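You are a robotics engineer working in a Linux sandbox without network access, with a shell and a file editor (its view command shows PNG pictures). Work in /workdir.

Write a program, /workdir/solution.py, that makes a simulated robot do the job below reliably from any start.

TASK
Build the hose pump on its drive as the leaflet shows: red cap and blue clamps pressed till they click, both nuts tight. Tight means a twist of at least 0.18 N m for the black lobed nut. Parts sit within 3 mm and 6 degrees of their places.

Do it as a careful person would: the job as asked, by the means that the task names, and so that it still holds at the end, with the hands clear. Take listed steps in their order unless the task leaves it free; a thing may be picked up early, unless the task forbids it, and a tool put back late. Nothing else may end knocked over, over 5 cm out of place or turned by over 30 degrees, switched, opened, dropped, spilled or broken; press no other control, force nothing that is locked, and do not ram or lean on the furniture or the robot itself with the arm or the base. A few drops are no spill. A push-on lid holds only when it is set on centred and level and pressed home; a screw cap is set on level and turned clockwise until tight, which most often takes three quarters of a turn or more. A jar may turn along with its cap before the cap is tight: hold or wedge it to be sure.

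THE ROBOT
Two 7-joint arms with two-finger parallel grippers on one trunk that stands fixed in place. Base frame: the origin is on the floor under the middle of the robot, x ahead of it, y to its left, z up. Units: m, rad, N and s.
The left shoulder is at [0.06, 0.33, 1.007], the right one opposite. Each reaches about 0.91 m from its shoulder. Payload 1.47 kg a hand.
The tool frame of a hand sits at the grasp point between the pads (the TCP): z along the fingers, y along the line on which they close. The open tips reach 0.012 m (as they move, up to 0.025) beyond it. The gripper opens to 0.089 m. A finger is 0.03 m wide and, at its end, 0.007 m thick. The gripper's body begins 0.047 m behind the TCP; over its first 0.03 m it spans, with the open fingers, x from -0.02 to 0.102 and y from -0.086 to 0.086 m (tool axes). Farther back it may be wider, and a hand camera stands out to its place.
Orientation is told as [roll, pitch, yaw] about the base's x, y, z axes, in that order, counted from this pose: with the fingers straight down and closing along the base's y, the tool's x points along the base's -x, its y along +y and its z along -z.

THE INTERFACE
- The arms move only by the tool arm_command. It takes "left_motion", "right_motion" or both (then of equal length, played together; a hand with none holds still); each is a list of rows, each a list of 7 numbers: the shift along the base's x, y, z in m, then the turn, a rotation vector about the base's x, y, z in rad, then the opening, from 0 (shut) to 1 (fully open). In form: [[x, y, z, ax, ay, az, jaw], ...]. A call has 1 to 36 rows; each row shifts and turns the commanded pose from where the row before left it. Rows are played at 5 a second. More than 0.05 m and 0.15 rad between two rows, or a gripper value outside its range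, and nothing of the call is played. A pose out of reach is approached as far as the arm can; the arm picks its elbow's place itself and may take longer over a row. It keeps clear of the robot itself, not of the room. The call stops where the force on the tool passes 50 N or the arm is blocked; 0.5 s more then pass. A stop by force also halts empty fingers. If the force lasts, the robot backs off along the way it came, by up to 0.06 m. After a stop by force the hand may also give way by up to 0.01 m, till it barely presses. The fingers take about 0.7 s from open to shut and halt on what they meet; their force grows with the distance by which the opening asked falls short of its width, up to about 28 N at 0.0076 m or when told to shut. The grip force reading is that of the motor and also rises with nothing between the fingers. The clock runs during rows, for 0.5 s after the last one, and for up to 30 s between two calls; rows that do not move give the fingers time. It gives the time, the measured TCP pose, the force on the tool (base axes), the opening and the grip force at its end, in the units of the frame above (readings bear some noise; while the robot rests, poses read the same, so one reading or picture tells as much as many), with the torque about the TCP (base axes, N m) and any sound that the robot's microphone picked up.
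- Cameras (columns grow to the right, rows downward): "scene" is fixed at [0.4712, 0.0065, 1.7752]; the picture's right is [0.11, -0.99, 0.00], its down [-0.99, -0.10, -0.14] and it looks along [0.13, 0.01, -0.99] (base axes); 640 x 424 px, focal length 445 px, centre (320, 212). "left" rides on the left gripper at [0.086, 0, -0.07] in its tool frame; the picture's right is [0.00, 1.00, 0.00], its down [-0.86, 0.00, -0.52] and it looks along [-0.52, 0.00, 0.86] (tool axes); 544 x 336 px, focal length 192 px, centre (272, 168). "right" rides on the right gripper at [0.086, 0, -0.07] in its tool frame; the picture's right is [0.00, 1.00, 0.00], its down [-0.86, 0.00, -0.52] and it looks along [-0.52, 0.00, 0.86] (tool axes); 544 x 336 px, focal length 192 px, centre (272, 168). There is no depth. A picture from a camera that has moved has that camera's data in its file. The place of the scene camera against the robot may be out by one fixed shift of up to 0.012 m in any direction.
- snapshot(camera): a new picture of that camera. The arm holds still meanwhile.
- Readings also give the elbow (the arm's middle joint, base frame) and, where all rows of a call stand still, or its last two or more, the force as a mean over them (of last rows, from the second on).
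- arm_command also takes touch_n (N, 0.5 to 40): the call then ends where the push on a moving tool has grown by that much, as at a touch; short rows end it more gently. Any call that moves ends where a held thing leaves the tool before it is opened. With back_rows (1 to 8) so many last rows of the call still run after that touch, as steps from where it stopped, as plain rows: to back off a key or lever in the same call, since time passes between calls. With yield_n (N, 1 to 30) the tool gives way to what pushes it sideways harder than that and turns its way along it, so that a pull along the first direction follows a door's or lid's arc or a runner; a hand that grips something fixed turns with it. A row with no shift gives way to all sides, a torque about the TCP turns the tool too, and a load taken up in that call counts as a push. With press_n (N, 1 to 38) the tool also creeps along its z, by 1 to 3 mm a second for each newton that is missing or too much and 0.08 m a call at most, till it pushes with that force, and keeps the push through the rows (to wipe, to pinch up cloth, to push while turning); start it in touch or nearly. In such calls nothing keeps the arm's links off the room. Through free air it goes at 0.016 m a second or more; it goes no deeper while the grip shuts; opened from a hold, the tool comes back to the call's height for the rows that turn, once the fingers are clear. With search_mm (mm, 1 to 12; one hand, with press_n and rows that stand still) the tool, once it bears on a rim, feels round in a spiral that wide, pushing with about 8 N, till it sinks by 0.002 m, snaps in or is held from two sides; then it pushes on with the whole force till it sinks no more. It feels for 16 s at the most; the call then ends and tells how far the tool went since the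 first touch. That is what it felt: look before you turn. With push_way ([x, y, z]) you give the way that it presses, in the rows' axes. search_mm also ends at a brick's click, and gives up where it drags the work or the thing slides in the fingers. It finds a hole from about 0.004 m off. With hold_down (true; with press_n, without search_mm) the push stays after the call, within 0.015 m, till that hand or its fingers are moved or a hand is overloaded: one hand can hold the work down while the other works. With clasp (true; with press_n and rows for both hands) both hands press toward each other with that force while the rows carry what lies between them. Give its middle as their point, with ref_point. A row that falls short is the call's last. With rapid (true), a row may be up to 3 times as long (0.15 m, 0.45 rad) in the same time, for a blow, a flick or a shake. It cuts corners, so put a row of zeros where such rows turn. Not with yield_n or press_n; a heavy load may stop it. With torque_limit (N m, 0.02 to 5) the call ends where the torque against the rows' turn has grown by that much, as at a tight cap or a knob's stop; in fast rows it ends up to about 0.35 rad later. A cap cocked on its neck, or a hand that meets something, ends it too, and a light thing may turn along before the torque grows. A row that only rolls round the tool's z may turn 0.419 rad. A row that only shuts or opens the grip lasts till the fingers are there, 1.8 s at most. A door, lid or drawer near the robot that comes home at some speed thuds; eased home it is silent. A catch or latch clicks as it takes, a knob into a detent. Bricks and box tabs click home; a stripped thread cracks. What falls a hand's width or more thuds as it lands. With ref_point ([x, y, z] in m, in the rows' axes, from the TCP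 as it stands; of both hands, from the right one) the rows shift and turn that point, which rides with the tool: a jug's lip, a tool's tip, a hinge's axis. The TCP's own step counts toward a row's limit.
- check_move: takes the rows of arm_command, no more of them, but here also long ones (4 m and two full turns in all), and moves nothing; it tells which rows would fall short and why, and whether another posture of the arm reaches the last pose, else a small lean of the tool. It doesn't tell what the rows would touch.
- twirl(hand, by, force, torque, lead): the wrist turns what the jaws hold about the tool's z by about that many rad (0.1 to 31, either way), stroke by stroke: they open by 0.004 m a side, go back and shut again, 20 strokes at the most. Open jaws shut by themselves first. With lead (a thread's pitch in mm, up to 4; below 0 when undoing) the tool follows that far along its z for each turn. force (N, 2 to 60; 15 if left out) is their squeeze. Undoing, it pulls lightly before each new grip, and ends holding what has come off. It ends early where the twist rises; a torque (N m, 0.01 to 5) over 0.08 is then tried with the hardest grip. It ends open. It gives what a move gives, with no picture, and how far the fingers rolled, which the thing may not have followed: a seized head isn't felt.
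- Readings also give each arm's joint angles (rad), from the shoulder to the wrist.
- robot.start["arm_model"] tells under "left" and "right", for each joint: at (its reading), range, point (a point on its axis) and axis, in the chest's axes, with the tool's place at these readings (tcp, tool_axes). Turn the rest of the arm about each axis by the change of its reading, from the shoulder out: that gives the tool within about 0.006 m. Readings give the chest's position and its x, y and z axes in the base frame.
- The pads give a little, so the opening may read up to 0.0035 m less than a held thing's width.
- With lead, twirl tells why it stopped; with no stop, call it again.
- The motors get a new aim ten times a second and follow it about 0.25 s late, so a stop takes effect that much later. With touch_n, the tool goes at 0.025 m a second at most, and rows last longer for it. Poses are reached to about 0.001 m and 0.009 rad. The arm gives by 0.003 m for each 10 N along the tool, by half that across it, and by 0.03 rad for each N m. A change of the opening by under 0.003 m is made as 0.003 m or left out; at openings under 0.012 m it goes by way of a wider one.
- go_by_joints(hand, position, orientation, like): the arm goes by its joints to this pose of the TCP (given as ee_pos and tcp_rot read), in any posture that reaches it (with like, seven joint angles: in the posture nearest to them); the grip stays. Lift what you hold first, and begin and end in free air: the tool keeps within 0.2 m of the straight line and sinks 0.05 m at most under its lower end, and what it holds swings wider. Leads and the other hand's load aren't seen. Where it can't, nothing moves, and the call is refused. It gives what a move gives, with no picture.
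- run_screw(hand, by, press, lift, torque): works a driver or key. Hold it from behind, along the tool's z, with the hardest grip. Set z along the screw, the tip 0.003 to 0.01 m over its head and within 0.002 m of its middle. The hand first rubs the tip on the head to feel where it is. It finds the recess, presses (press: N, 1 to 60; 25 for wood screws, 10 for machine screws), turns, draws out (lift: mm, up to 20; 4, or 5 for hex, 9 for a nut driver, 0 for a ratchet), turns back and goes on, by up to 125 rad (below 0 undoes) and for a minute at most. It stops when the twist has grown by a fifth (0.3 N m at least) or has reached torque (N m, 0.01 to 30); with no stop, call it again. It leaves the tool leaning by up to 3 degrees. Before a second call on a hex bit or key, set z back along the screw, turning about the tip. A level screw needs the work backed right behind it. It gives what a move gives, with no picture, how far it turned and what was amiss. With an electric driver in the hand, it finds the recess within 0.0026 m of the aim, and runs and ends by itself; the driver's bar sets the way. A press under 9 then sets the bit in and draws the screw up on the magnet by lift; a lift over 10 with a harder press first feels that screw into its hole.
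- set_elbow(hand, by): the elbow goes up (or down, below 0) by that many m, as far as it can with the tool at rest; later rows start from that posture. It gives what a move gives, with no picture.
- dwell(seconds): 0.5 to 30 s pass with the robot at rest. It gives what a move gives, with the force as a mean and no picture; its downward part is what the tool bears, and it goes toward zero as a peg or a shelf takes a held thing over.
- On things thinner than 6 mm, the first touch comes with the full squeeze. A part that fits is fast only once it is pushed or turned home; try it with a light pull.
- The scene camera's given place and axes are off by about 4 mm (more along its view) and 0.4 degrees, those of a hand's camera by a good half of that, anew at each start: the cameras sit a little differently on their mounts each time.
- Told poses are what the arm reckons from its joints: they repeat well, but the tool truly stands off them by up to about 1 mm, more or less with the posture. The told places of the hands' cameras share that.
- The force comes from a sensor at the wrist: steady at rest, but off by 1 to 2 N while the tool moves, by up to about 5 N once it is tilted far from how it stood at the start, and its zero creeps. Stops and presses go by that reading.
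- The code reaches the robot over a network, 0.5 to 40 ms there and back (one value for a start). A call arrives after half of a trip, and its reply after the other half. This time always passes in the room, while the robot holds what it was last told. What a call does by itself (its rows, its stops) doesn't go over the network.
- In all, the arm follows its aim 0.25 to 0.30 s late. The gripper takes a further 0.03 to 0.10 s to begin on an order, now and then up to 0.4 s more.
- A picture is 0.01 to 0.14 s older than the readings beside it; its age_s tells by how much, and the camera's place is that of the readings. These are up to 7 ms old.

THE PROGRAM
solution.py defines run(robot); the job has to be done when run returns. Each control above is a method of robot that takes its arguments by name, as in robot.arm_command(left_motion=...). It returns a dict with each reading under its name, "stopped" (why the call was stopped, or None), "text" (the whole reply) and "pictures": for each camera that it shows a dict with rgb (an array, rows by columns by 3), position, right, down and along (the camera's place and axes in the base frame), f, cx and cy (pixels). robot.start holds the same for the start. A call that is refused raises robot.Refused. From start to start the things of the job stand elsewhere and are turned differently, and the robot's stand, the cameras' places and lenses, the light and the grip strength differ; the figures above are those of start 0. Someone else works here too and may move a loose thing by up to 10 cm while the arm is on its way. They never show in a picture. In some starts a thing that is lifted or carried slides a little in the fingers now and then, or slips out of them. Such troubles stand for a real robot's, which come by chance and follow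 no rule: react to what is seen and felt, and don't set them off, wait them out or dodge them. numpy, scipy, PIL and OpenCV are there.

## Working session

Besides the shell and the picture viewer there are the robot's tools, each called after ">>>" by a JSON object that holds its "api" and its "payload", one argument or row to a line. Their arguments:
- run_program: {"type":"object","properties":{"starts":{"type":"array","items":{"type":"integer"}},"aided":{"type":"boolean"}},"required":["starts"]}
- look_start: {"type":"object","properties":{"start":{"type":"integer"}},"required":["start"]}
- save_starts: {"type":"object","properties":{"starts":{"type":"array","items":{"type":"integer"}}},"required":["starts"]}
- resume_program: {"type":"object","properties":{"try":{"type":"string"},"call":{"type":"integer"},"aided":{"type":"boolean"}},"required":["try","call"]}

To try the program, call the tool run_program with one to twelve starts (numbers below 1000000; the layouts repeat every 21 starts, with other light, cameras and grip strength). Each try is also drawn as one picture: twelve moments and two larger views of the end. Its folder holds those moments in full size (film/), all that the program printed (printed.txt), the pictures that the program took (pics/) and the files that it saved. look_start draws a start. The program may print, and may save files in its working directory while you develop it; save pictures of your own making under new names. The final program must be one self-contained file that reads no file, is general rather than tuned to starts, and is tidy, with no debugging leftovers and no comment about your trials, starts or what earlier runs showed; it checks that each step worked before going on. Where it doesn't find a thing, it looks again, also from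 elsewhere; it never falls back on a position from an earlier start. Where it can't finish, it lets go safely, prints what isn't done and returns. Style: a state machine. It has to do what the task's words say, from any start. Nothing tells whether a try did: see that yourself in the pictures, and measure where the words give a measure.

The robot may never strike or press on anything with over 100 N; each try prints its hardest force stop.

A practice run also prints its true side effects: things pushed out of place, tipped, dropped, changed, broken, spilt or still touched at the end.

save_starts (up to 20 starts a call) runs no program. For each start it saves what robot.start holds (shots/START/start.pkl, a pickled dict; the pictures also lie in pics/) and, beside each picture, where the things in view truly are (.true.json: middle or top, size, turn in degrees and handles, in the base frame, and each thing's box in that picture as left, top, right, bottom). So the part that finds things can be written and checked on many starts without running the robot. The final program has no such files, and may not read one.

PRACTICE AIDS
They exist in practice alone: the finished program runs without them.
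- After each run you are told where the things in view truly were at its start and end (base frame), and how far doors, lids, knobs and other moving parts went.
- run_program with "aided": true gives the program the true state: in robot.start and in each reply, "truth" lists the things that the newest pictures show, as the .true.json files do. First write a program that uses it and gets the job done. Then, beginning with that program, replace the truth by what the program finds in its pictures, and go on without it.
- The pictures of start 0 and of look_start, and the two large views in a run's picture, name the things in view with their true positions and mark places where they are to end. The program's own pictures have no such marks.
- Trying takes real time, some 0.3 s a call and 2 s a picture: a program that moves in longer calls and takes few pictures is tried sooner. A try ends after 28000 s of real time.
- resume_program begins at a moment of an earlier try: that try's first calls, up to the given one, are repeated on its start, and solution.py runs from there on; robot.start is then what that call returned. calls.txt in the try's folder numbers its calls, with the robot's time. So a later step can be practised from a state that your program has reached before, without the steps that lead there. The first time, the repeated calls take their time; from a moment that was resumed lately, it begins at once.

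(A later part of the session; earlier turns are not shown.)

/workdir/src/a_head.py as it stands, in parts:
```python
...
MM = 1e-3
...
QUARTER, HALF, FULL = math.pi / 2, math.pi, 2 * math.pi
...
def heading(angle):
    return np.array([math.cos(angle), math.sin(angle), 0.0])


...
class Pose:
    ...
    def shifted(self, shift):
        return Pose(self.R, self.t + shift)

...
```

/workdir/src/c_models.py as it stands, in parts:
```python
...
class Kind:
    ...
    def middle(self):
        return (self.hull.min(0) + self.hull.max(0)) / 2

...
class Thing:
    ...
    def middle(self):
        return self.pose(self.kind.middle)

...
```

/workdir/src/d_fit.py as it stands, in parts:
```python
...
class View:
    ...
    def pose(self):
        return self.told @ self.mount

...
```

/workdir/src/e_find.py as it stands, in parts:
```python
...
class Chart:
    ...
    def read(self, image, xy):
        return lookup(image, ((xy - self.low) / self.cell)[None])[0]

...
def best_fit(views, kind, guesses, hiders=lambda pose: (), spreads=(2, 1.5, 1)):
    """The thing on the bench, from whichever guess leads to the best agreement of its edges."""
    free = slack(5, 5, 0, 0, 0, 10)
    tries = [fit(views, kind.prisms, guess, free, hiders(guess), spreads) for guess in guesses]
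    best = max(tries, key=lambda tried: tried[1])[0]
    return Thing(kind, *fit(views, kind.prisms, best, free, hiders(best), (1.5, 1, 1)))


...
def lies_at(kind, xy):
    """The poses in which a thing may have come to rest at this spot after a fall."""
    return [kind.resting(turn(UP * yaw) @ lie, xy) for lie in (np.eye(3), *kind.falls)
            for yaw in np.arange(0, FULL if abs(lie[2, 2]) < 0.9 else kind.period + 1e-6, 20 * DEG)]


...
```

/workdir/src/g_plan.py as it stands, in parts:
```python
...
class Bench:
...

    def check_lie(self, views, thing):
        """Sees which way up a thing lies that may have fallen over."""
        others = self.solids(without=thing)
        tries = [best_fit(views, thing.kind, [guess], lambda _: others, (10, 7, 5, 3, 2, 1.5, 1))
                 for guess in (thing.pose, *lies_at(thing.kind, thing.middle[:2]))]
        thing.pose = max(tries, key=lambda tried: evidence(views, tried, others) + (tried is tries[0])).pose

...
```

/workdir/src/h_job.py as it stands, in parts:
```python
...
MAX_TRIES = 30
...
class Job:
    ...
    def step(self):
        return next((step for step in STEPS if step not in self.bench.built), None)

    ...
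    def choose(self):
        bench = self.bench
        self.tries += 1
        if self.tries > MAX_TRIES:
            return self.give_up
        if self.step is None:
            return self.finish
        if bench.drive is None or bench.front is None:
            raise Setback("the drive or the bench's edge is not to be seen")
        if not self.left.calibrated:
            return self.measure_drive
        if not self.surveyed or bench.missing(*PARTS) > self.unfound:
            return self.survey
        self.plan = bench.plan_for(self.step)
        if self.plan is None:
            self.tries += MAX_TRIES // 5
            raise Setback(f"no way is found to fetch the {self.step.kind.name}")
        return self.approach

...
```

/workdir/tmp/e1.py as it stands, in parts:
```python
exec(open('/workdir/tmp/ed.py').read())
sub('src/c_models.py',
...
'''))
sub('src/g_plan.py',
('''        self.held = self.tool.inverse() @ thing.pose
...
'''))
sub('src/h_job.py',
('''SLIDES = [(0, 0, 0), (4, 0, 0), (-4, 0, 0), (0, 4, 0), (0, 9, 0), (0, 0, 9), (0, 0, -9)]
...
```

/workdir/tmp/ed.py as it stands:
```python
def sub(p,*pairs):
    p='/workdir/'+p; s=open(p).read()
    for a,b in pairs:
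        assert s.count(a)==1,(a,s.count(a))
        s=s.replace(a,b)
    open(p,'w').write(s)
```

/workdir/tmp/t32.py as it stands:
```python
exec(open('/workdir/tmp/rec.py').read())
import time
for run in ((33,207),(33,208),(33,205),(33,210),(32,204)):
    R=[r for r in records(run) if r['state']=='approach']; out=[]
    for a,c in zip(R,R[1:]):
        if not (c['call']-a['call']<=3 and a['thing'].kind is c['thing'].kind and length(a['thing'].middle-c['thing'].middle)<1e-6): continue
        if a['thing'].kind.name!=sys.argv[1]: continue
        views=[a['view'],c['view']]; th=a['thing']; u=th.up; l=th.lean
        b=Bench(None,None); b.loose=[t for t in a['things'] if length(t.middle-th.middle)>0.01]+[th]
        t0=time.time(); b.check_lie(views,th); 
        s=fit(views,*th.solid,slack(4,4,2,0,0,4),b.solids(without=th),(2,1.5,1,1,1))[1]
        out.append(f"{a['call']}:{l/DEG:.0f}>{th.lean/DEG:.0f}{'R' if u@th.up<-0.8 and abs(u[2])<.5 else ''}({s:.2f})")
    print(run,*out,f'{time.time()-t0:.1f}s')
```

View /workdir/tmp/v.png

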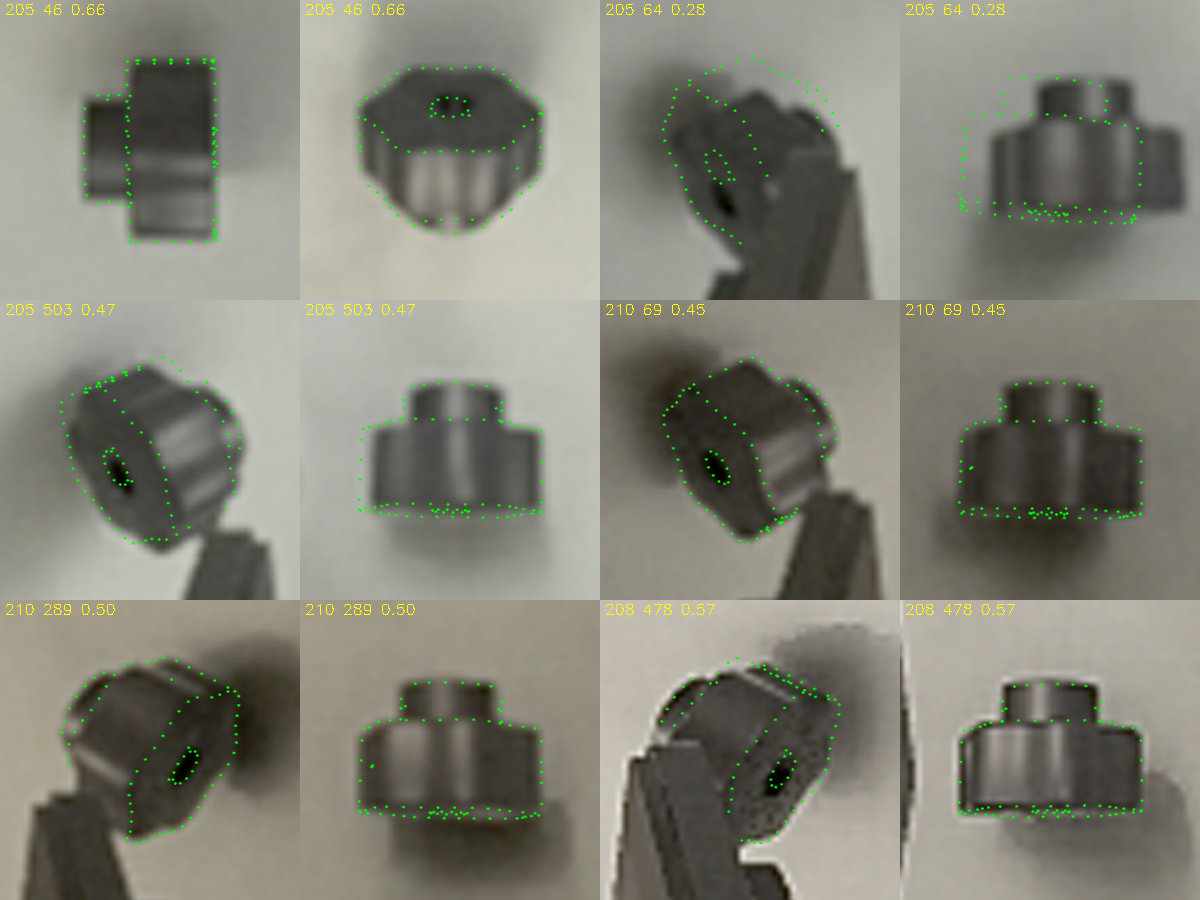

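```bash
cd /workdir; cat > tmp/q.py <<'E'
exec(open('/workdir/tmp/ed.py').read())
sub('src/g_plan.py',
('''        tries = [best_fit(views, thing.kind, [guess], lambda _: others, (10, 7, 5, 3, 2, 1.5, 1))
                 for guess in (thing.pose, *lies_at(thing.kind, thing.middle[:2]))]
''','''        rolled = [thing.pose.shifted(6 * MM * heading(k * QUARTER)) for k in range(4)]
        tries = [best_fit(views, thing.kind, [guess], lambda _: others, (10, 7, 5, 3, 2, 1.5, 1))
                 for guess in (thing.pose, *rolled, *lies_at(thing.kind, thing.middle[:2]))]
'''),
('''    def check_lie(self''','''    def doubt(self, kind):
        """Forgets the loose things of a kind, so that they are looked for anew and from elsewhere."""
        self.doubted += [thing.middle for thing in self.loose if thing.kind is kind]
        self.loose = [thing for thing in self.loose if thing.kind is not kind]

    def check_lie(self'''))
sub('src/h_job.py',('''            self.tries += MAX_TRIES // 5
''','''            self.tries += MAX_TRIES // 5
            bench.doubt(self.step.kind)
'''))
E
python tmp/q.py; python tmp/t32.py nut | grep 205; for f in runs/0*/log.txt; do grep -n "slipped out" $f | while IFS=: read n rest; do echo -n "$f: "; head -$n $f | grep -E '^#' | tail -3 | sed -E 's/call [0-9]+ t=[0-9]+ //; s/\(.*//' | tr '\n' ' '; echo; done; done | cut -c1-150; grep -c "slipped" runs/023*/printed.txt
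```

```text
(33, 205) 11:0>0(0.81) 32:180>180(0.68) 46:90>90(0.66) 64:90>90(0.50) 221:0>0(0.78) 236:0>0(0.79) 259:180>180(0.76) 274:90>90(0.24) 278:0>180(0.73) 284:180>180(0.74) 301:90>90(0.23) 306:0>180(0.73) 312:180>180(0.75) 330:90>90(0.56) 344:0>0(0.79) 465:0>0(0.79) 485:90>90R(0.61) 503:90>90(0.47) 518:0>0(0.79) 2.0s
runs/021_start103/log.txt: #115 insert  #116 tighten  #117 unscrew  
runs/022_start117/log.txt: #94 approach cover  #95 grasp  #96 set_down  
runs/022_start117/log.txt: #124 approach nut  #125 grasp  #126 align  
runs/027_start201/log.txt: #96 approach cover  #97 grasp  #98 set_down  
runs/027_start203/log.txt: #139 withdraw  #140 recover  #141 set_down  
runs/027_start203/log.txt: #228 approach nut  #229 grasp  #230 align  
runs/033_start210/log.txt: #64 approach roller  #65 grasp  #66 set_down  
runs/033_start210/log.txt: #129 approach cap  #130 grasp  #131 align  
runs/023_start201/printed.txt:1
runs/023_start202/printed.txt:0
runs/023_start203/printed.txt:1
runs/023_start204/printed.txt:1
runs/023_start205/printed.txt:0
runs/023_start206/printed.txt:0
runs/023_start207/printed.txt:0
runs/023_start208/printed.txt:0
runs/023_start209/printed.txt:0
runs/023_start210/printed.txt:0
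runs/023_start211/printed.txt:1
runs/023_start212/printed.txt:0
```

```bash
cd /workdir; for f in runs/022_start117 runs/027_start201 runs/027_start203 runs/033_start210; do grep -n "slipped out" $f/log.txt | while IFS=: read n rest; do echo "== $f"; head -$((n+7)) $f/log.txt | tail -14 | grep -vE 'noted|refine|measure_drive|survey|take_stock' | cut -c1-330; done; done
```

```text
== runs/022_start117
#95 call 338 t=598 grasp 
   [340] 602s r 10 {'touch_n': 6} p=[ 792.4 -128.5  777.9] F=[-0.4  0.3  0.2] Tz=0.00 w=50.4 
#96 call 342 t=603 set_down 
   [343] 606s r 20 {} p=[ 667.4 -101.8  797.7] F=[-0.3 -0.2  0. ] Tz=0.02 w=0.0 stopped in row 12 (right hand): the held thing left the tool; the commanded pose is now the measured one
Setback: the part slipped out of the fingers.
#97 call 343 t=606 recover 
      observe new cover(729.0 -114.2 740.0 y-51.8)0.58 missing []
#101 call 350 t=625 search 
#103 call 350 t=625 approach cover (729.0 -114.2 740.0 y-51.8) right tilt 10 twist 5 -> (594.6 -85.4 740.0 y-45.0)
== runs/022_start117
#125 call 433 t=935 grasp 
   [435] 939s l 11 {'touch_n': 6} p=[ 519.3 -167.9  768.6] F=[ 0.7 -0.1 -0.7] Tz=-0.02 w=42.0 
#126 call 437 t=940 align 
   [438] 944s l 27 {} p=[607.2 -45.1 790.7] F=[ 0.6 -0.1 -0.8] Tz=-0.03 w=0.0 stopped in row 14 (left hand): the held thing left the tool; the commanded pose is now the measured one
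Setback: the part slipped out of the fingers.
#127 call 438 t=944 recover 
   [441] 954s l go_by_joints  p=[ 197.   706.3 1006.7] F=[ 0.8 -0.3 -0.6] Tz=-0.02 w=0.0 
#131 call 446 t=964 search 
#133 call 446 t=964 approach nut (587.3 -58.0 740.0 y10.4) left tilt 0 twist 2 -> seat
== runs/027_start201
#97 call 367 t=653 grasp 
   [369] 657s r 10 {'touch_n': 6} p=[ 792.7 -127.3  777.1] F=[ 0.4  0.  -0.8] Tz=0.02 w=49.9 
#98 call 371 t=658 set_down 
   [372] 660s r 20 {} p=[ 776.9 -124.1  798.3] F=[ 0.2  0.1 -0.6] Tz=0.01 w=0.0 stopped in row 6 (right hand): the held thing left the tool; the commanded pose is now the measured one
Setback: the part slipped out of the fingers.
#99 call 372 t=660 recover 
      observe lost nut(597.7 -269.0 740.0 y20.2) missing ['cover', 'nut']
#103 call 379 t=679 search 
      observe new cover(796.3 -124.9 740.0 y-47.8)0.65 missing ['nut']
== runs/027_start203
Setback: the cover did not go into its seat.
#140 call 486 t=962 recover 
      truth clear pump cover [0.671, 0.295, 0.897] 2
      truth red rotor cap [0.678, 0.322, 0.838] 180
#141 call 487 t=963 set_down 
      hold SLID [-1.19  0.12  4.75] [ 0.29 -1.64 -0.78] TRUE[5.8 0.4 7.5] tilt 3
Setback: the part slipped out of the fingers.
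#142 call 490 t=971 recover 
   [491] 972s l 9 {} p=[661.8 538.5 797.6] F=[-0.4 -0.2  0.1] Tz=0.01 w=0.0 stopped in row 1 (left hand): the held thing left the tool; the commanded pose is now the measured one
Setback: the left arm was stopped: stopped in row 1 (left hand): the held thing left the tool; the commanded pose is now the measured one.
#143 call 491 t=972 recover 
      truth red rotor cap [0.678, 0.322, 0.838] 180
   [494] 979s l go_by_joints  p=[ 196.9  705.8 1006.7] F=[ 0.3 -0.4 -0.2] Tz=0.01 w=0.0 
== runs/027_start203
#229 call 724 t=1625 grasp 
   [726] 1629s l 11 {'touch_n': 6} p=[673.5 -11.9 769.2] F=[ 0.  -0.5 -0.2] Tz=0.01 w=42.0 
#230 call 728 t=1630 align 
   [729] 1634s l 24 {} p=[692.7 159.6 845.5] F=[ 0.1 -0.6 -0.2] Tz=0.00 w=0.0 stopped in row 16 (left hand): the held thing left the tool; the commanded pose is now the measured one
Setback: the part slipped out of the fingers.
#231 call 729 t=1634 recover 
      truth red rotor cap [0.693, 0.343, 0.805] 180
   [732] 1642s l go_by_joints  p=[ 197.4  705.9 1006. ] F=[ 0.5 -0.1 -0.1] Tz=0.00 w=0.0 
#235 call 737 t=1652 search 
== runs/033_start210
#65 call 188 t=423 grasp 
   [190] 427s l 10 {'touch_n': 6} p=[595.8 403.6 768.3] F=[ 0.4 -0.4  0.2] Tz=0.10 w=35.6 
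#66 call 192 t=429 set_down 
   [193] 432s l 29 {} p=[600.3 415.1 797.8] F=[ 0.4 -0.1  0.1] Tz=0.06 w=0.0 stopped in row 11 (left hand): the held thing left the tool; the commanded pose is now the measured one
Setback: the part slipped out of the fingers.
#67 call 193 t=432 recover 
      truth red rotor cap [0.61, 0.546, 0.747] 180
   [196] 442s l go_by_joints  p=[ 196.5  706.1 1007. ] F=[ 0.1 -0.2  0.5] Tz=0.03 w=0.0 
      observe new roller(585.0 396.3 749.4 y-125.3)0.62 missing []
== runs/033_start210
#130 call 387 t=843 grasp 
   [389] 847s l 10 {'touch_n': 6} p=[569.7 590.9 766.5] F=[ 0.1 -0.8  0.2] Tz=0.01 w=32.3 
#131 call 391 t=848 align 
   [392] 850s l 36 {} p=[568.4 566.6 786.9] F=[ 0.1 -0.4 -0.1] Tz=0.01 w=0.0 stopped in row 7 (left hand): the held thing left the tool; the commanded pose is now the measured one
Setback: the part slipped out of the fingers.
#132 call 392 t=850 recover 
      truth red rotor cap [0.566, 0.596, 0.747] 180
   [395] 859s l go_by_joints  p=[ 196.8  706.1 1006.7] F=[-0.3 -0.3  0.2] Tz=0.02 w=0.0 
      observe new cap(565.2 595.9 740.3 y-1.6)0.53 missing []
```

```bash
cd /workdir; python tmp/build.py --extra tmp/x1.py; python tmp/build.py --final --out tmp/final.py; python -m pyflakes tmp/final.py 2>&1 | head
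```

```text
1900 lines
1726 lines
python3.13: No module named pyflakes
```

>>> {"api": "run_program", "payload": {
  "starts": [202,203,213,214,215,216,217,218,219,220,221,222],
  "aided": true
}}

```text
start 202: the program ran to its end; ended at 1600 s after 660 calls; force stops 0; side effects: none; picture: runs/034_start202/film.png
truly, at the start (base frame, m): pump drive middle [0.834, 0.061, 0.796], turned -9.0 degrees; cream pump track middle [0.766, 0.33, 0.758], turned -27.0 degrees; black pump rotor middle [0.597, 0.293, 0.756], turned 53.0 degrees; orange roller middle [0.741, 0.172, 0.75], turned -93.0 degrees; orange roller middle [0.672, 0.12, 0.75], turned 110.0 degrees; orange roller middle [0.645, -0.207, 0.75], turned -162.0 degrees; orange roller middle [0.735, -0.343, 0.75], turned 114.0 degrees; silver rotor plate middle [0.664, 0.478, 0.749], turned 93.0 degrees; clear pump cover middle [0.84, -0.147, 0.754], turned -142.0 degrees; blue tube clamp middle [0.671, -0.029, 0.746], turned -66.0 degrees; black lobed nut middle [0.672, -0.327, 0.748], turned 151.0 degrees; blue tube clamp middle [0.605, 0.147, 0.746], turned -171.0 degrees; black lobed nut middle [0.729, -0.27, 0.748], turned 175.0 degrees; red rotor cap middle [0.654, -0.08, 0.747], turned 129.0 degrees
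truly, at the end (base frame, m): pump drive middle [0.645, 0.132, 0.796], turned -7.0 degrees; cream pump track middle [0.647, 0.143, 0.816], turned -7.0 degrees; black pump rotor middle [0.646, 0.136, 0.816], turned 84.0 degrees; orange roller middle [0.664, 0.114, 0.815], turned -168.0 degrees; silver rotor plate middle [0.646, 0.136, 0.834], turned 83.0 degrees; clear pump cover middle [0.647, 0.143, 0.848], turned -7.0 degrees; blue tube clamp middle [0.609, 0.084, 0.815], turned 173.0 degrees; black lobed nut middle [0.708, 0.128, 0.848], turned 117.0 degrees; blue tube clamp middle [0.669, 0.077, 0.815], turned -7.0 degrees; black lobed nut middle [0.583, 0.143, 0.848], turned -82.0 degrees
Setback: the fingers missed the roller. / Setback: the left arm was stopped: out of reach.
calls 660 sim 1599.6 real 1910

start 203: the program ran to its end; ended at 1089 s after 420 calls; force stops 0; side effects: none; picture: runs/034_start203/film.png
truly, at the start (base frame, m): pump drive middle [0.682, 0.3, 0.796], turned 113.0 degrees; cream pump track middle [0.89, 0.378, 0.758], turned 106.0 degrees; black pump rotor middle [0.75, 0.456, 0.756], turned -176.0 degrees; orange roller middle [0.641, -0.08, 0.75], turned -11.0 degrees; orange roller middle [0.668, 0.104, 0.75], turned -163.0 degrees; orange roller middle [0.554, 0.296, 0.75], turned -124.0 degrees; orange roller middle [0.732, -0.111, 0.75], turned 49.0 degrees; silver rotor plate middle [0.646, 0.481, 0.749], turned 92.0 degrees; clear pump cover middle [0.827, -0.022, 0.754], turned 174.0 degrees; blue tube clamp middle [0.674, 0.05, 0.746], turned -25.0 degrees; black lobed nut middle [0.674, -0.013, 0.748], turned 142.0 degrees; blue tube clamp middle [0.625, -0.131, 0.746], turned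 69.0 degrees; black lobed nut middle [0.557, 0.182, 0.748], turned -2.0 degrees; red rotor cap middle [0.603, 0.172, 0.747], turned -84.0 degrees
truly, at the end (base frame, m): pump drive middle [0.682, 0.3, 0.796], turned 113.0 degrees; cream pump track middle [0.671, 0.295, 0.816], turned 113.0 degrees; black pump rotor middle [0.678, 0.299, 0.816], turned -159.0 degrees; clear pump cover middle [0.672, 0.296, 0.848], turned 113.0 degrees; blue tube clamp middle [0.717, 0.349, 0.815], turned 113.0 degrees; black lobed nut middle [0.703, 0.241, 0.848], turned 140.0 degrees; blue tube clamp middle [0.741, 0.293, 0.815], turned 113.0 degrees; black lobed nut middle [0.653, 0.357, 0.848], turned 14.0 degrees

calls 420 sim 1089.1 real 1596

start 213: the program ran to its end; ended at 1144 s after 457 calls; force stops 0; side effects: none; picture: runs/034_start213/film.png
truly, at the start (base frame, m): pump drive middle [0.595, 0.235, 0.796], turned -174.0 degrees; cream pump track middle [0.713, 0.519, 0.758], turned -82.0 degrees; black pump rotor middle [0.813, 0.121, 0.756], turned -40.0 degrees; orange roller middle [0.533, -0.25, 0.75], turned 105.0 degrees; orange roller middle [0.728, 0.314, 0.75], turned -29.0 degrees; orange roller middle [0.719, 0.006, 0.75], turned -35.0 degrees; orange roller middle [0.772, 0.277, 0.75], turned 146.0 degrees; silver rotor plate middle [0.546, 0.478, 0.749], turned -43.0 degrees; clear pump cover middle [0.78, -0.17, 0.754], turned -99.0 degrees; blue tube clamp middle [0.643, -0.11, 0.746], turned -108.0 degrees; black lobed nut middle [0.539, -0.002, 0.748], turned -136.0 degrees; blue tube clamp middle [0.615, 0.037, 0.746], turned -18.0 degrees; black lobed nut middle [0.608, -0.187, 0.748], turned -174.0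 degrees; red rotor cap middle [0.716, 0.096, 0.747], turned 35.0 degrees
truly, at the end (base frame, m): pump drive middle [0.595, 0.235, 0.796], turned -174.0 degrees; cream pump track middle [0.597, 0.223, 0.816], turned -174.0 degrees; black pump rotor middle [0.595, 0.23, 0.816], turned 6.0 degrees; clear pump cover middle [0.596, 0.223, 0.848], turned -174.0 degrees; blue tube clamp middle [0.619, 0.29, 0.815], turned 6.0 degrees; black lobed nut middle [0.533, 0.224, 0.848], turned 162.0 degrees; blue tube clamp middle [0.559, 0.283, 0.815], turned -174.0 degrees; black lobed nut middle [0.658, 0.237, 0.848], turned -68.0 degrees
Setback: the part slipped out of the fingers.
calls 457 sim 1144.3 real 1551

start 214: the program ran to its end; ended at 1454 s after 597 calls; force stops 0; side effects: none; picture: runs/034_start214/film.png
truly, at the start (base frame, m): pump drive middle [0.711, 0.148, 0.796], turned -84.0 degrees; cream pump track middle [0.681, 0.36, 0.758], turned 93.0 degrees; black pump rotor middle [0.538, 0.084, 0.756], turned 16.0 degrees; orange roller middle [0.836, 0.265, 0.75], turned 175.0 degrees; orange roller middle [0.668, -0.334, 0.75], turned 3.0 degrees; orange roller middle [0.526, 0.202, 0.75], turned -15.0 degrees; orange roller middle [0.582, 0.001, 0.75], turned -85.0 degrees; silver rotor plate middle [0.562, 0.46, 0.749], turned -179.0 degrees; clear pump cover middle [0.77, -0.083, 0.754], turned 120.0 degrees; blue tube clamp middle [0.551, -0.141, 0.746], turned -85.0 degrees; black lobed nut middle [0.885, -0.094, 0.748], turned 156.0 degrees; blue tube clamp middle [0.581, -0.216, 0.746], turned -170.0 degrees; black lobed nut middle [0.609, -0.098, 0.748], turned 22.0 degrees; red rotor cap middle [0.709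, 0.031, 0.747], turned -180.0 degrees
truly, at the end (base frame, m): pump drive middle [0.68, 0.162, 0.796], turned -83.0 degrees; cream pump track middle [0.692, 0.163, 0.816], turned -83.0 degrees; black pump rotor middle [0.684, 0.162, 0.816], turned 7.0 degrees; clear pump cover middle [0.691, 0.163, 0.848], turned -84.0 degrees; blue tube clamp middle [0.632, 0.126, 0.815], turned 97.0 degrees; black lobed nut middle [0.677, 0.225, 0.848], turned -157.0 degrees; blue tube clamp middle [0.625, 0.185, 0.815], turned 97.0 degrees; black lobed nut middle [0.691, 0.099, 0.848], turned 40.0 degrees
Setback: no way is found to fetch the nut. / Setback: no way is found to fetch the nut.
calls 597 sim 1454.0 real 1758

start 215: the program ran to its end; ended at 1239 s after 470 calls; force stops 0; side effects: none; picture: runs/034_start215/film.png
truly, at the start (base frame, m): pump drive middle [0.674, 0.054, 0.796], turned -93.0 degrees; cream pump track middle [0.761, 0.4, 0.758], turned 53.0 degrees; black pump rotor middle [0.566, 0.209, 0.756], turned 88.0 degrees; orange roller middle [0.644, 0.229, 0.75], turned 92.0 degrees; orange roller middle [0.797, -0.3, 0.75], turned -47.0 degrees; orange roller middle [0.613, -0.098, 0.75], turned 157.0 degrees; orange roller middle [0.649, -0.182, 0.75], turned -61.0 degrees; silver rotor plate middle [0.508, 0.097, 0.749], turned -150.0 degrees; clear pump cover middle [0.811, -0.136, 0.754], turned -149.0 degrees; blue tube clamp middle [0.51, -0.221, 0.746], turned 45.0 degrees; black lobed nut middle [0.697, -0.343, 0.748], turned 26.0 degrees; blue tube clamp middle [0.57, -0.327, 0.746], turned 25.0 degrees; black lobed nut middle [0.567, -0.001, 0.748], turned 138.0 degrees; red rotor cap middle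 [0.681, -0.091, 0.747], turned 153.0 degrees
truly, at the end (base frame, m): pump drive middle [0.65, 0.077, 0.796], turned -93.0 degrees; cream pump track middle [0.661, 0.076, 0.816], turned -93.0 degrees; orange roller middle [0.635, 0.097, 0.815], turned 9.0 degrees; clear pump cover middle [0.661, 0.075, 0.848], turned -94.0 degrees; blue tube clamp middle [0.596, 0.05, 0.815], turned -93.0 degrees; black lobed nut middle [0.658, 0.139, 0.848], turned 52.0 degrees; blue tube clamp middle [0.6, 0.11, 0.815], turned -93.0 degrees; black lobed nut middle [0.65, 0.014, 0.848], turned 151.0 degrees
Setback: the fingers missed the nut.
calls 470 sim 1239.3 real 1670

start 216: the program ran to its end; ended at 1184 s after 481 calls; force stops 0; side effects: none; picture: runs/034_start216/film.png
truly, at the start (base frame, m): pump drive middle [0.766, 0.235, 0.796], turned -89.0 degrees; cream pump track middle [0.869, 0.465, 0.758], turned -20.0 degrees; black pump rotor middle [0.687, 0.39, 0.756], turned -25.0 degrees; orange roller middle [0.588, 0.104, 0.75], turned -98.0 degrees; orange roller middle [0.571, -0.032, 0.75], turned 55.0 degrees; orange roller middle [0.57, 0.208, 0.75], turned -4.0 degrees; orange roller middle [0.723, 0.058, 0.75], turned 34.0 degrees; silver rotor plate middle [0.581, 0.412, 0.749], turned -172.0 degrees; clear pump cover middle [0.674, -0.098, 0.754], turned -69.0 degrees; blue tube clamp middle [0.574, 0.259, 0.746], turned 180.0 degrees; black lobed nut middle [0.568, -0.154, 0.748], turned 104.0 degrees; blue tube clamp middle [0.784, 0.004, 0.746], turned 103.0 degrees; black lobed nut middle [0.637, 0.19, 0.748], turned 137.0 degrees; red rotor cap middle [0.715, 0.115, 0.747], turned -79.0 degrees
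truly, at the end (base frame, m): pump drive middle [0.71, 0.238, 0.796], turned -89.0 degrees; cream pump track middle [0.722, 0.239, 0.816], turned -89.0 degrees; clear pump cover middle [0.721, 0.239, 0.848], turned -88.0 degrees; blue tube clamp middle [0.659, 0.207, 0.815], turned -89.0 degrees; black lobed nut middle [0.713, 0.302, 0.848], turned 95.0 degrees; blue tube clamp middle [0.658, 0.267, 0.815], turned 91.0 degrees; black lobed nut middle [0.716, 0.176, 0.848], turned 141.0 degrees

calls 481 sim 1183.7 real 1617

start 217: the program ran to its end; ended at 1249 s after 498 calls; force stops 0; side effects: none; picture: runs/034_start217/film.png
truly, at the start (base frame, m): pump drive middle [0.717, 0.156, 0.796], turned -10.0 degrees; cream pump track middle [0.777, 0.403, 0.758], turned 47.0 degrees; black pump rotor middle [0.549, 0.124, 0.756], turned 31.0 degrees; orange roller middle [0.64, -0.303, 0.75], turned 174.0 degrees; orange roller middle [0.808, -0.021, 0.75], turned -171.0 degrees; orange roller middle [0.604, 0.005, 0.75], turned -140.0 degrees; orange roller middle [0.622, -0.047, 0.75], turned 158.0 degrees; silver rotor plate middle [0.623, 0.342, 0.749], turned -180.0 degrees; clear pump cover middle [0.711, -0.18, 0.754], turned -33.0 degrees; blue tube clamp middle [0.566, -0.255, 0.746], turned -15.0 degrees; black lobed nut middle [0.604, -0.375, 0.748], turned 34.0 degrees; blue tube clamp middle [0.729, -0.023, 0.746], turned -25.0 degrees; black lobed nut middle [0.82, -0.356, 0.748], turned -14.0 degrees; red rotor cap middle [0.539, 0.021, 0.747], turned 107.0 degrees
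truly, at the end (base frame, m): pump drive middle [0.65, 0.161, 0.796], turned -9.0 degrees; cream pump track middle [0.652, 0.172, 0.816], turned -9.0 degrees; black pump rotor middle [0.651, 0.165, 0.816], turned 82.0 degrees; orange roller middle [0.668, 0.141, 0.815], turned -165.0 degrees; silver rotor plate middle [0.651, 0.165, 0.834], turned 83.0 degrees; clear pump cover middle [0.653, 0.172, 0.848], turned -9.0 degrees; blue tube clamp middle [0.612, 0.114, 0.815], turned -9.0 degrees; black lobed nut middle [0.713, 0.155, 0.848], turned 7.0 degrees; blue tube clamp middle [0.672, 0.105, 0.815], turned -9.0 degrees; black lobed nut middle [0.589, 0.175, 0.848], turned 132.0 degrees
Setback: the part slipped out of the fingers.
calls 498 sim 1249.0 real 1692

start 218: the program ran to its end; ended at 1266 s after 490 calls; force stops 0; side effects: none; picture: runs/034_start218/film.png
truly, at the start (base frame, m): pump drive middle [0.689, 0.232, 0.796], turned -173.0 degrees; cream pump track middle [0.693, 0.512, 0.758], turned -13.0 degrees; black pump rotor middle [0.485, 0.434, 0.756], turned 110.0 degrees; orange roller middle [0.496, -0.077, 0.75], turned -107.0 degrees; orange roller middle [0.584, -0.156, 0.75], turned -1.0 degrees; orange roller middle [0.555, 0.234, 0.75], turned 22.0 degrees; orange roller middle [0.569, 0.371, 0.75], turned 111.0 degrees; silver rotor plate middle [0.551, 0.554, 0.749], turned 87.0 degrees; clear pump cover middle [0.661, -0.021, 0.754], turned -138.0 degrees; blue tube clamp middle [0.48, 0.028, 0.746], turned 163.0 degrees; black lobed nut middle [0.529, -0.018, 0.748], turned -177.0 degrees; blue tube clamp middle [0.791, 0.077, 0.746], turned -12.0 degrees; black lobed nut middle [0.569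, 0.119, 0.748], turned 19.0 degrees; red rotor cap middle [0.54, 0.277, 0.747], turned -34.0 degrees
truly, at the end (base frame, m): pump drive middle [0.658, 0.253, 0.796], turned -174.0 degrees; cream pump track middle [0.659, 0.242, 0.816], turned -174.0 degrees; black pump rotor middle [0.658, 0.249, 0.816], turned 96.0 degrees; clear pump cover middle [0.659, 0.242, 0.848], turned -174.0 degrees; blue tube clamp middle [0.623, 0.302, 0.815], turned -174.0 degrees; black lobed nut middle [0.721, 0.255, 0.848], turned -97.0 degrees; blue tube clamp middle [0.682, 0.308, 0.815], turned 6.0 degrees; black lobed nut middle [0.595, 0.243, 0.848], turned -20.0 degrees
Setback: the roller did not go into its seat. / Setback: the fingers met something at the roller.
calls 490 sim 1266.1 real 1744

start 219: the program ran to its end; ended at 1190 s after 464 calls; force stops 0; side effects: none; picture: runs/034_start219/film.png
truly, at the start (base frame, m): pump drive middle [0.672, 0.1, 0.796], turned 179.0 degrees; cream pump track middle [0.77, 0.325, 0.758], turned -68.0 degrees; black pump rotor middle [0.591, 0.26, 0.756], turned -153.0 degrees; orange roller middle [0.539, 0.056, 0.75], turned -117.0 degrees; orange roller middle [0.638, -0.08, 0.75], turned -74.0 degrees; orange roller middle [0.562, -0.165, 0.75], turned 41.0 degrees; orange roller middle [0.835, 0.202, 0.75], turned -131.0 degrees; silver rotor plate middle [0.647, 0.474, 0.749], turned 68.0 degrees; clear pump cover middle [0.742, -0.296, 0.754], turned -115.0 degrees; blue tube clamp middle [0.558, -0.219, 0.746], turned 73.0 degrees; black lobed nut middle [0.553, -0.105, 0.748], turned 167.0 degrees; blue tube clamp middle [0.66, 0.002, 0.746], turned 88.0 degrees; black lobed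 nut middle [0.636, -0.148, 0.748], turned -113.0 degrees; red rotor cap middle [0.742, -0.068, 0.747], turned -146.0 degrees
truly, at the end (base frame, m): pump drive middle [0.646, 0.132, 0.796], turned 177.0 degrees; cream pump track middle [0.646, 0.121, 0.816], turned 177.0 degrees; black pump rotor middle [0.646, 0.128, 0.816], turned 87.0 degrees; clear pump cover middle [0.646, 0.12, 0.848], turned 177.0 degrees; blue tube clamp middle [0.679, 0.182, 0.815], turned 177.0 degrees; black lobed nut middle [0.583, 0.131, 0.848], turned 105.0 degrees; blue tube clamp middle [0.619, 0.185, 0.815], turned 177.0 degrees; black lobed nut middle [0.709, 0.124, 0.848], turned -19.0 degrees

calls 464 sim 1189.7 real 1635

start 220: the program ran to its end; ended at 1790 s after 726 calls; force stops 0; side effects: none; picture: runs/034_start220/film.png
truly, at the start (base frame, m): pump drive middle [0.675, 0.185, 0.796], turned 12.0 degrees; cream pump track middle [0.696, 0.382, 0.758], turned 102.0 degrees; black pump rotor middle [0.569, 0.391, 0.756], turned -156.0 degrees; orange roller middle [0.51, -0.006, 0.75], turned -92.0 degrees; orange roller middle [0.455, 0.332, 0.75], turned 170.0 degrees; orange roller middle [0.439, 0.267, 0.75], turned -17.0 degrees; orange roller middle [0.644, -0.221, 0.75], turned -35.0 degrees; silver rotor plate middle [0.601, 0.624, 0.749], turned -47.0 degrees; clear pump cover middle [0.687, -0.035, 0.754], turned 110.0 degrees; blue tube clamp middle [0.54, 0.228, 0.746], turned 140.0 degrees; black lobed nut middle [0.477, -0.079, 0.748], turned 16.0 degrees; blue tube clamp middle [0.46, 0.093, 0.746], turned 91.0 degrees; black lobed nut middle [0.524, 0.135, 0.748], turned -121.0 degrees; red rotor cap middle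 [0.547, -0.073, 0.747], turned -83.0 degrees
truly, at the end (base frame, m): pump drive middle [0.675, 0.186, 0.796], turned 12.0 degrees; cream pump track middle [0.672, 0.197, 0.816], turned 11.0 degrees; black pump rotor middle [0.674, 0.189, 0.816], turned -163.0 degrees; orange roller middle [0.66, 0.164, 0.815], turned 16.0 degrees; orange roller middle [0.699, 0.176, 0.815], turned -15.0 degrees; silver rotor plate middle [0.673, 0.19, 0.834], turned -73.0 degrees; clear pump cover middle [0.673, 0.197, 0.848], turned 12.0 degrees; blue tube clamp middle [0.656, 0.129, 0.815], turned 12.0 degrees; black lobed nut middle [0.612, 0.177, 0.848], turned -50.0 degrees; blue tube clamp middle [0.715, 0.141, 0.815], turned -168.0 degrees; black lobed nut middle [0.735, 0.202, 0.848], turned 164.0 degrees
Setback: the plate did not go into its seat. / Setback: the plate did not go into its seat. / Setback: the part slipped out of the fingers. / Setback: the plate did not go into its seat. / Setback: the plate did not go into its seat. / Setback: the plate did not go into its seat. / Setback: the plate did not go into its seat. / Setback: the plate did not go into its seat. / Setback: the plate did not go into its seat. / Setback: it found no way there; nothing moved. / Setback: the part slipped o
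calls 726 sim 1790.1 real 2370

start 221: the program ran to its end; ended at 1213 s after 491 calls; force stops 0; side effects: none; picture: runs/034_start221/film.png
truly, at the start (base frame, m): pump drive middle [0.722, 0.195, 0.796], turned -174.0 degrees; cream pump track middle [0.784, 0.449, 0.758], turned 67.0 degrees; black pump rotor middle [0.559, 0.52, 0.756], turned -159.0 degrees; orange roller middle [0.445, 0.281, 0.75], turned -126.0 degrees; orange roller middle [0.551, -0.151, 0.75], turned 154.0 degrees; orange roller middle [0.514, 0.214, 0.75], turned -23.0 degrees; orange roller middle [0.631, 0.07, 0.75], turned 19.0 degrees; silver rotor plate middle [0.523, 0.336, 0.749], turned -74.0 degrees; clear pump cover middle [0.64, -0.022, 0.754], turned -173.0 degrees; blue tube clamp middle [0.545, 0.112, 0.746], turned 63.0 degrees; black lobed nut middle [0.664, -0.124, 0.748], turned 64.0 degrees; blue tube clamp middle [0.541, -0.208, 0.746], turned -20.0 degrees; black lobed nut middle [0.621, -0.24, 0.748], turned 16.0 degrees; red rotor cap middle [0.712, -0.179, 0.747], turned -13.0 degrees
truly, at the end (base frame, m): pump drive middle [0.661, 0.215, 0.796], turned -175.0 degrees; cream pump track middle [0.662, 0.204, 0.816], turned -175.0 degrees; black pump rotor middle [0.661, 0.211, 0.816], turned -175.0 degrees; clear pump cover middle [0.662, 0.204, 0.848], turned -175.0 degrees; blue tube clamp middle [0.686, 0.269, 0.815], turned -175.0 degrees; black lobed nut middle [0.598, 0.205, 0.848], turned 8.0 degrees; blue tube clamp middle [0.626, 0.264, 0.815], turned 5.0 degrees; black lobed nut middle [0.724, 0.216, 0.848], turned 132.0 degrees
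Setback: the fingers missed the cap.
calls 491 sim 1213.3 real 1666

start 222: the program ran to its end; ended at 1128 s after 443 calls; force stops 0; side effects: none; picture: runs/034_start222/film.png
truly, at the start (base frame, m): pump drive middle [0.726, 0.131, 0.796], turned 152.0 degrees; cream pump track middle [0.654, 0.464, 0.758], turned -72.0 degrees; black pump rotor middle [0.496, 0.391, 0.756], turned -39.0 degrees; orange roller middle [0.613, 0.262, 0.75], turned -179.0 degrees; orange roller middle [0.545, 0.268, 0.75], turned -21.0 degrees; orange roller middle [0.677, 0.275, 0.75], turned 98.0 degrees; orange roller middle [0.496, 0.283, 0.75], turned 66.0 degrees; silver rotor plate middle [0.497, 0.513, 0.749], turned 86.0 degrees; clear pump cover middle [0.801, -0.121, 0.754], turned -47.0 degrees; blue tube clamp middle [0.538, 0.153, 0.746], turned -50.0 degrees; black lobed nut middle [0.469, 0.133, 0.748], turned 103.0 degrees; blue tube clamp middle [0.589, 0.103, 0.746], turned 1.0 degrees; black lobed nut middle [0.598, -0.27, 0.748], turned 137.0 degrees; red rotor cap middle [0.475, -0.037, 0.747], turned 154.0 degrees
truly, at the end (base frame, m): pump drive middle [0.654, 0.129, 0.796], turned 153.0 degrees; cream pump track middle [0.649, 0.119, 0.816], turned 153.0 degrees; black pump rotor middle [0.652, 0.126, 0.816], turned -26.0 degrees; clear pump cover middle [0.649, 0.119, 0.848], turned 154.0 degrees; blue tube clamp middle [0.65, 0.189, 0.815], turned 153.0 degrees; black lobed nut middle [0.595, 0.154, 0.848], turned 170.0 degrees; blue tube clamp middle [0.704, 0.162, 0.815], turned -27.0 degrees; black lobed nut middle [0.708, 0.098, 0.848], turned -143.0 degrees

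calls 443 sim 1127.9 real 1597
```

```bash
cd /workdir; ls runs | tail -12; cat tmp/log.sh; echo; grep -n "Setback" runs/034_start220/log.txt | cut -c1-120; n=$(grep -n "Setback" runs/034_start220/log.txt | head -1 | cut -d: -f1); sed -n "$((n-62)),$((n+3))p" runs/034_start220/log.txt | cut -c1-260
```

```text
034_start202
034_start203
034_start213
034_start214
034_start215
034_start216
034_start217
034_start218
034_start219
034_start220
034_start221
034_start222
#!/bin/bash
# log.sh RUN START [from] [to] : condensed log
sed -e 's/stops so far: [0-9]*, the hardest at [0-9]* N//' -e 's/; the commanded pose.*//' -e "s/'hand': 'left', //" -e 's/np.float64//' $(ls runs/$(printf %03d $1)_start$2/{log,printed}.txt 2>/dev/null | head -1) | grep -v go_by_joints | cut -c1-200 | sed -n "${3:-1},${4:-\$}p"

112:Setback: the plate did not go into its seat.
139:Setback: the plate did not go into its seat.
155:Setback: the part slipped out of the fingers.
181:Setback: the plate did not go into its seat.
209:Setback: the plate did not go into its seat.
237:Setback: the plate did not go into its seat.
265:Setback: the plate did not go into its seat.
293:Setback: the plate did not go into its seat.
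321:Setback: the plate did not go into its seat.
377:Setback: it found no way there; nothing moved.
469:Setback: the part slipped out of the fingers.
472:Setback: the right arm was stopped: stopped in row 3 (right hand): the held thing left the tool; the commanded pose 
      off seat [[0.1  0.49 0.1 ] [ 0.06 -0.44  0.23]]
      seated True [[0.21 0.22 1.44] [-0.21 -0.26 -0.6 ]] 0.72 height 0.0 TRUE[0.4 0.7 0.3] tilt 0
#21 call 71 t=133 leave 
#23 call 72 t=137 approach roller (508.6 -7.3 740.0 y-0.5) left tilt 0 twist 6 -> seat
      refine (509.6 -6.4 740.0 y-2.8) 0.86 TRUE[0.4 0.4 0.3] tilt 0
#24 call 76 t=144 grasp 
   [78] 148s l 11 {'touch_n': 6} p=[509.6  -6.8 770.4] F=[-0.2  0.5 -0.3] Tz=0.00 w=35.6 
      noted [-0.32  0.17 -1.43] [0.08 0.53 0.62] elbow short -0 
#25 call 80 t=150 align 
      hold  [0. 0. 0.] [0. 0. 0.] TRUE[ 0.4  0.2 -0.9] tilt 0
      hold  [0. 0. 0.] [0. 0. 0.] TRUE[-0.1  0.4 -0.3] tilt 0
      rotor [[ 0.36 -0.04  0.  ] [ 0.    0.   -1.04]]
      hold  [0. 0. 0.] [0. 0. 0.] TRUE[-0.1  0.6 -0.2] tilt 0
#26 call 89 t=161 insert 
   [90] 166s l 21 {'touch_n': 5} p=[658.4 165.7 834.9] F=[0.1 0.4 0.5] Tz=-0.01 w=20.0 TOUCH 21
      off seat [[ 0.57  0.15 -0.4 ] [ 0.13  0.02 -0.2 ]]
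      seated True [[0.7  0.23 1.12] [-0.25 -0.05  0.17]] 0.60 height -0.5 TRUE[ 1.2 -0.3  0.3] tilt 0
#27 call 92 t=167 leave 
#29 call 93 t=172 approach roller (642.5 -221.6 740.0 y1.2) right tilt 0 twist 6 -> (530.0 -160.0 740.0 y15.0)
   [95] 179s l go_by_joints  p=[ 196.7  705.9 1006.6] F=[0.  0.3 0.3] Tz=0.01 w=24.7 
      refine (644.1 -220.3 740.0 y-1.1) 0.74 TRUE[-0.1 -0.7  0.4] tilt 0
      mount [[0.76 1.56 0.5 ] [-0.02  0.02 -0.02]]
#30 call 101 t=191 grasp 
   [103] 195s r 11 {'touch_n': 6} p=[ 643.6 -220.4  769. ] F=[ 0.   0.1 -0.1] Tz=0.00 w=35.9 
      noted [-0.   -0.04 -0.22] [-0.02  0.42 -0.04] elbow short 3 
#31 call 105 t=196 set_down 
      hold  [0. 0. 0.] [0. 0. 0.] TRUE[-0.4 -0.2 -0. ] tilt 0
   [109] 205s r 16 {'touch_n': 3} p=[ 529.3 -160.2  768.9] F=[0.  0.3 0.4] Tz=0.00 w=20.0 TOUCH 15
#33 call 111 t=208 approach roller (529.7 -160.0 740.0 y15.0) left tilt 0 twist 1 -> seat
   [113] 215s r go_by_joints  p=[ 196.6 -705.8 1006.9] F=[0.1 0.4 0.2] Tz=0.00 w=35.9 
      refine (529.6 -159.8 740.0 y11.8) 0.84 TRUE[ 0.4 -0.2  0.3] tilt 0
#34 call 117 t=224 grasp 
   [119] 228s l 10 {'touch_n': 6} p=[ 529.3 -160.1  769.6] F=[ 0.6  0.1 -0.1] Tz=-0.01 w=35.9 
      noted [-0.2   0.23 -1.07] [-0.09  0.48  0.09] elbow short 12 
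#35 call 121 t=229 align 
      hold  [0. 0. 0.] [0. 0. 0.] TRUE[ 0.2 -0.  -0.6] tilt 0
      hold  [0. 0. 0.] [0. 0. 0.] TRUE[-0.  -0.  -0.3] tilt 0
      rotor [[0.35 0.24 0.  ] [0.   0.   0.53]]
      hold  [0. 0. 0.] [0. 0. 0.] TRUE[ 0.7 -0.1 -0.4] tilt 0
#36 call 130 t=243 insert 
   [131] 248s l 22 {'touch_n': 5} p=[698.6 174.5 835.4] F=[-1.1  0.2  3.3] Tz=0.01 w=19.5 
      off seat [[ 0.22  0.47 -0.2 ] [ 0.12 -0.13  0.45]]
      seated True [[0.02 0.68 1.62] [-0.03 -0.62 -0.19]] 0.60 height -1.9 TRUE[0.6 1.  0.3] tilt 0
#37 call 133 t=249 leave 
#39 call 134 t=253 approach plate (603.8 625.2 740.0 y24.3) left tilt 0 twist -4 -> seat
      refine (600.9 623.9 740.0 y29.3) 0.68 TRUE[0.1 0.1 1. ] tilt 0
#40 call 138 t=262 grasp 
   [140] 266s l 10 {'touch_n': 6} p=[600.6 624.2 771.2] F=[ 0.1  0.  -0.1] Tz=0.00 w=37.7 
      noted [-0.31  0.11 -1.76] [ 0.06  0.31 -0.32] elbow short 2 
#41 call 142 t=268 align 
      hold  [ 0.58  0.08 -0.55] [-0.07  0.44  0.35] TRUE[-0.   0.1 -1.2] tilt 1
      hold  [ 0.09  0.02 -0.11] [-0.07  0.07  0.15] TRUE[-0.7  0.3 -0.2] tilt 1
      rotor [[0.58 0.26 0.  ] [0.   0.   1.88]]
      hold  [ 0.03 -0.03 -0.07] [-0.04  0.1   0.6 ] TRUE[-0.8  0.1 -0.3] tilt 1
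#42 call 151 t=282 insert 
   [152] 285s l 21 {'touch_n': 5} p=[674.7 189.5 864.6] F=[0.1 0.2 0.5] Tz=0.00 w=21.3 TOUCH 16
      off seat [[ 0.53 -0.29  7.93] [0.33 0.27 0.03]]
   [153] 302s l 5 {'press_n': 12, 'search_mm': 3} p=[673.7 188.7 863.4] F=[-0.1  4.2 10.7] Tz=-0.04 w=20.8 the left tool went since the first touch: [-0.001, -0.0011, -0.0008]
      off seat [[-0.47 -1.09  6.73] [ 1.18 -1.47 -1.34]]
   [154] 304s l 5 {'touch_n': 8} p=[673.6 188.7 863.5] F=[-0.1  0.4  1. ] Tz=-0.01 w=20.8 TOUCH 5
      off seat [[-0.57 -1.09  6.83] [ 0.99 -1.4  -1.11]]
#43 call 154 t=304 withdraw 
Setback: the plate did not go into its seat.
#44 call 155 t=307 recover 
#45 call 156 t=308 set_down 
      hold SLID [-1.   -0.06  0.12] [-0.38 -1.23 -3.3 ] TRUE[-0.6 -0.2 -1. ] tilt 1
```

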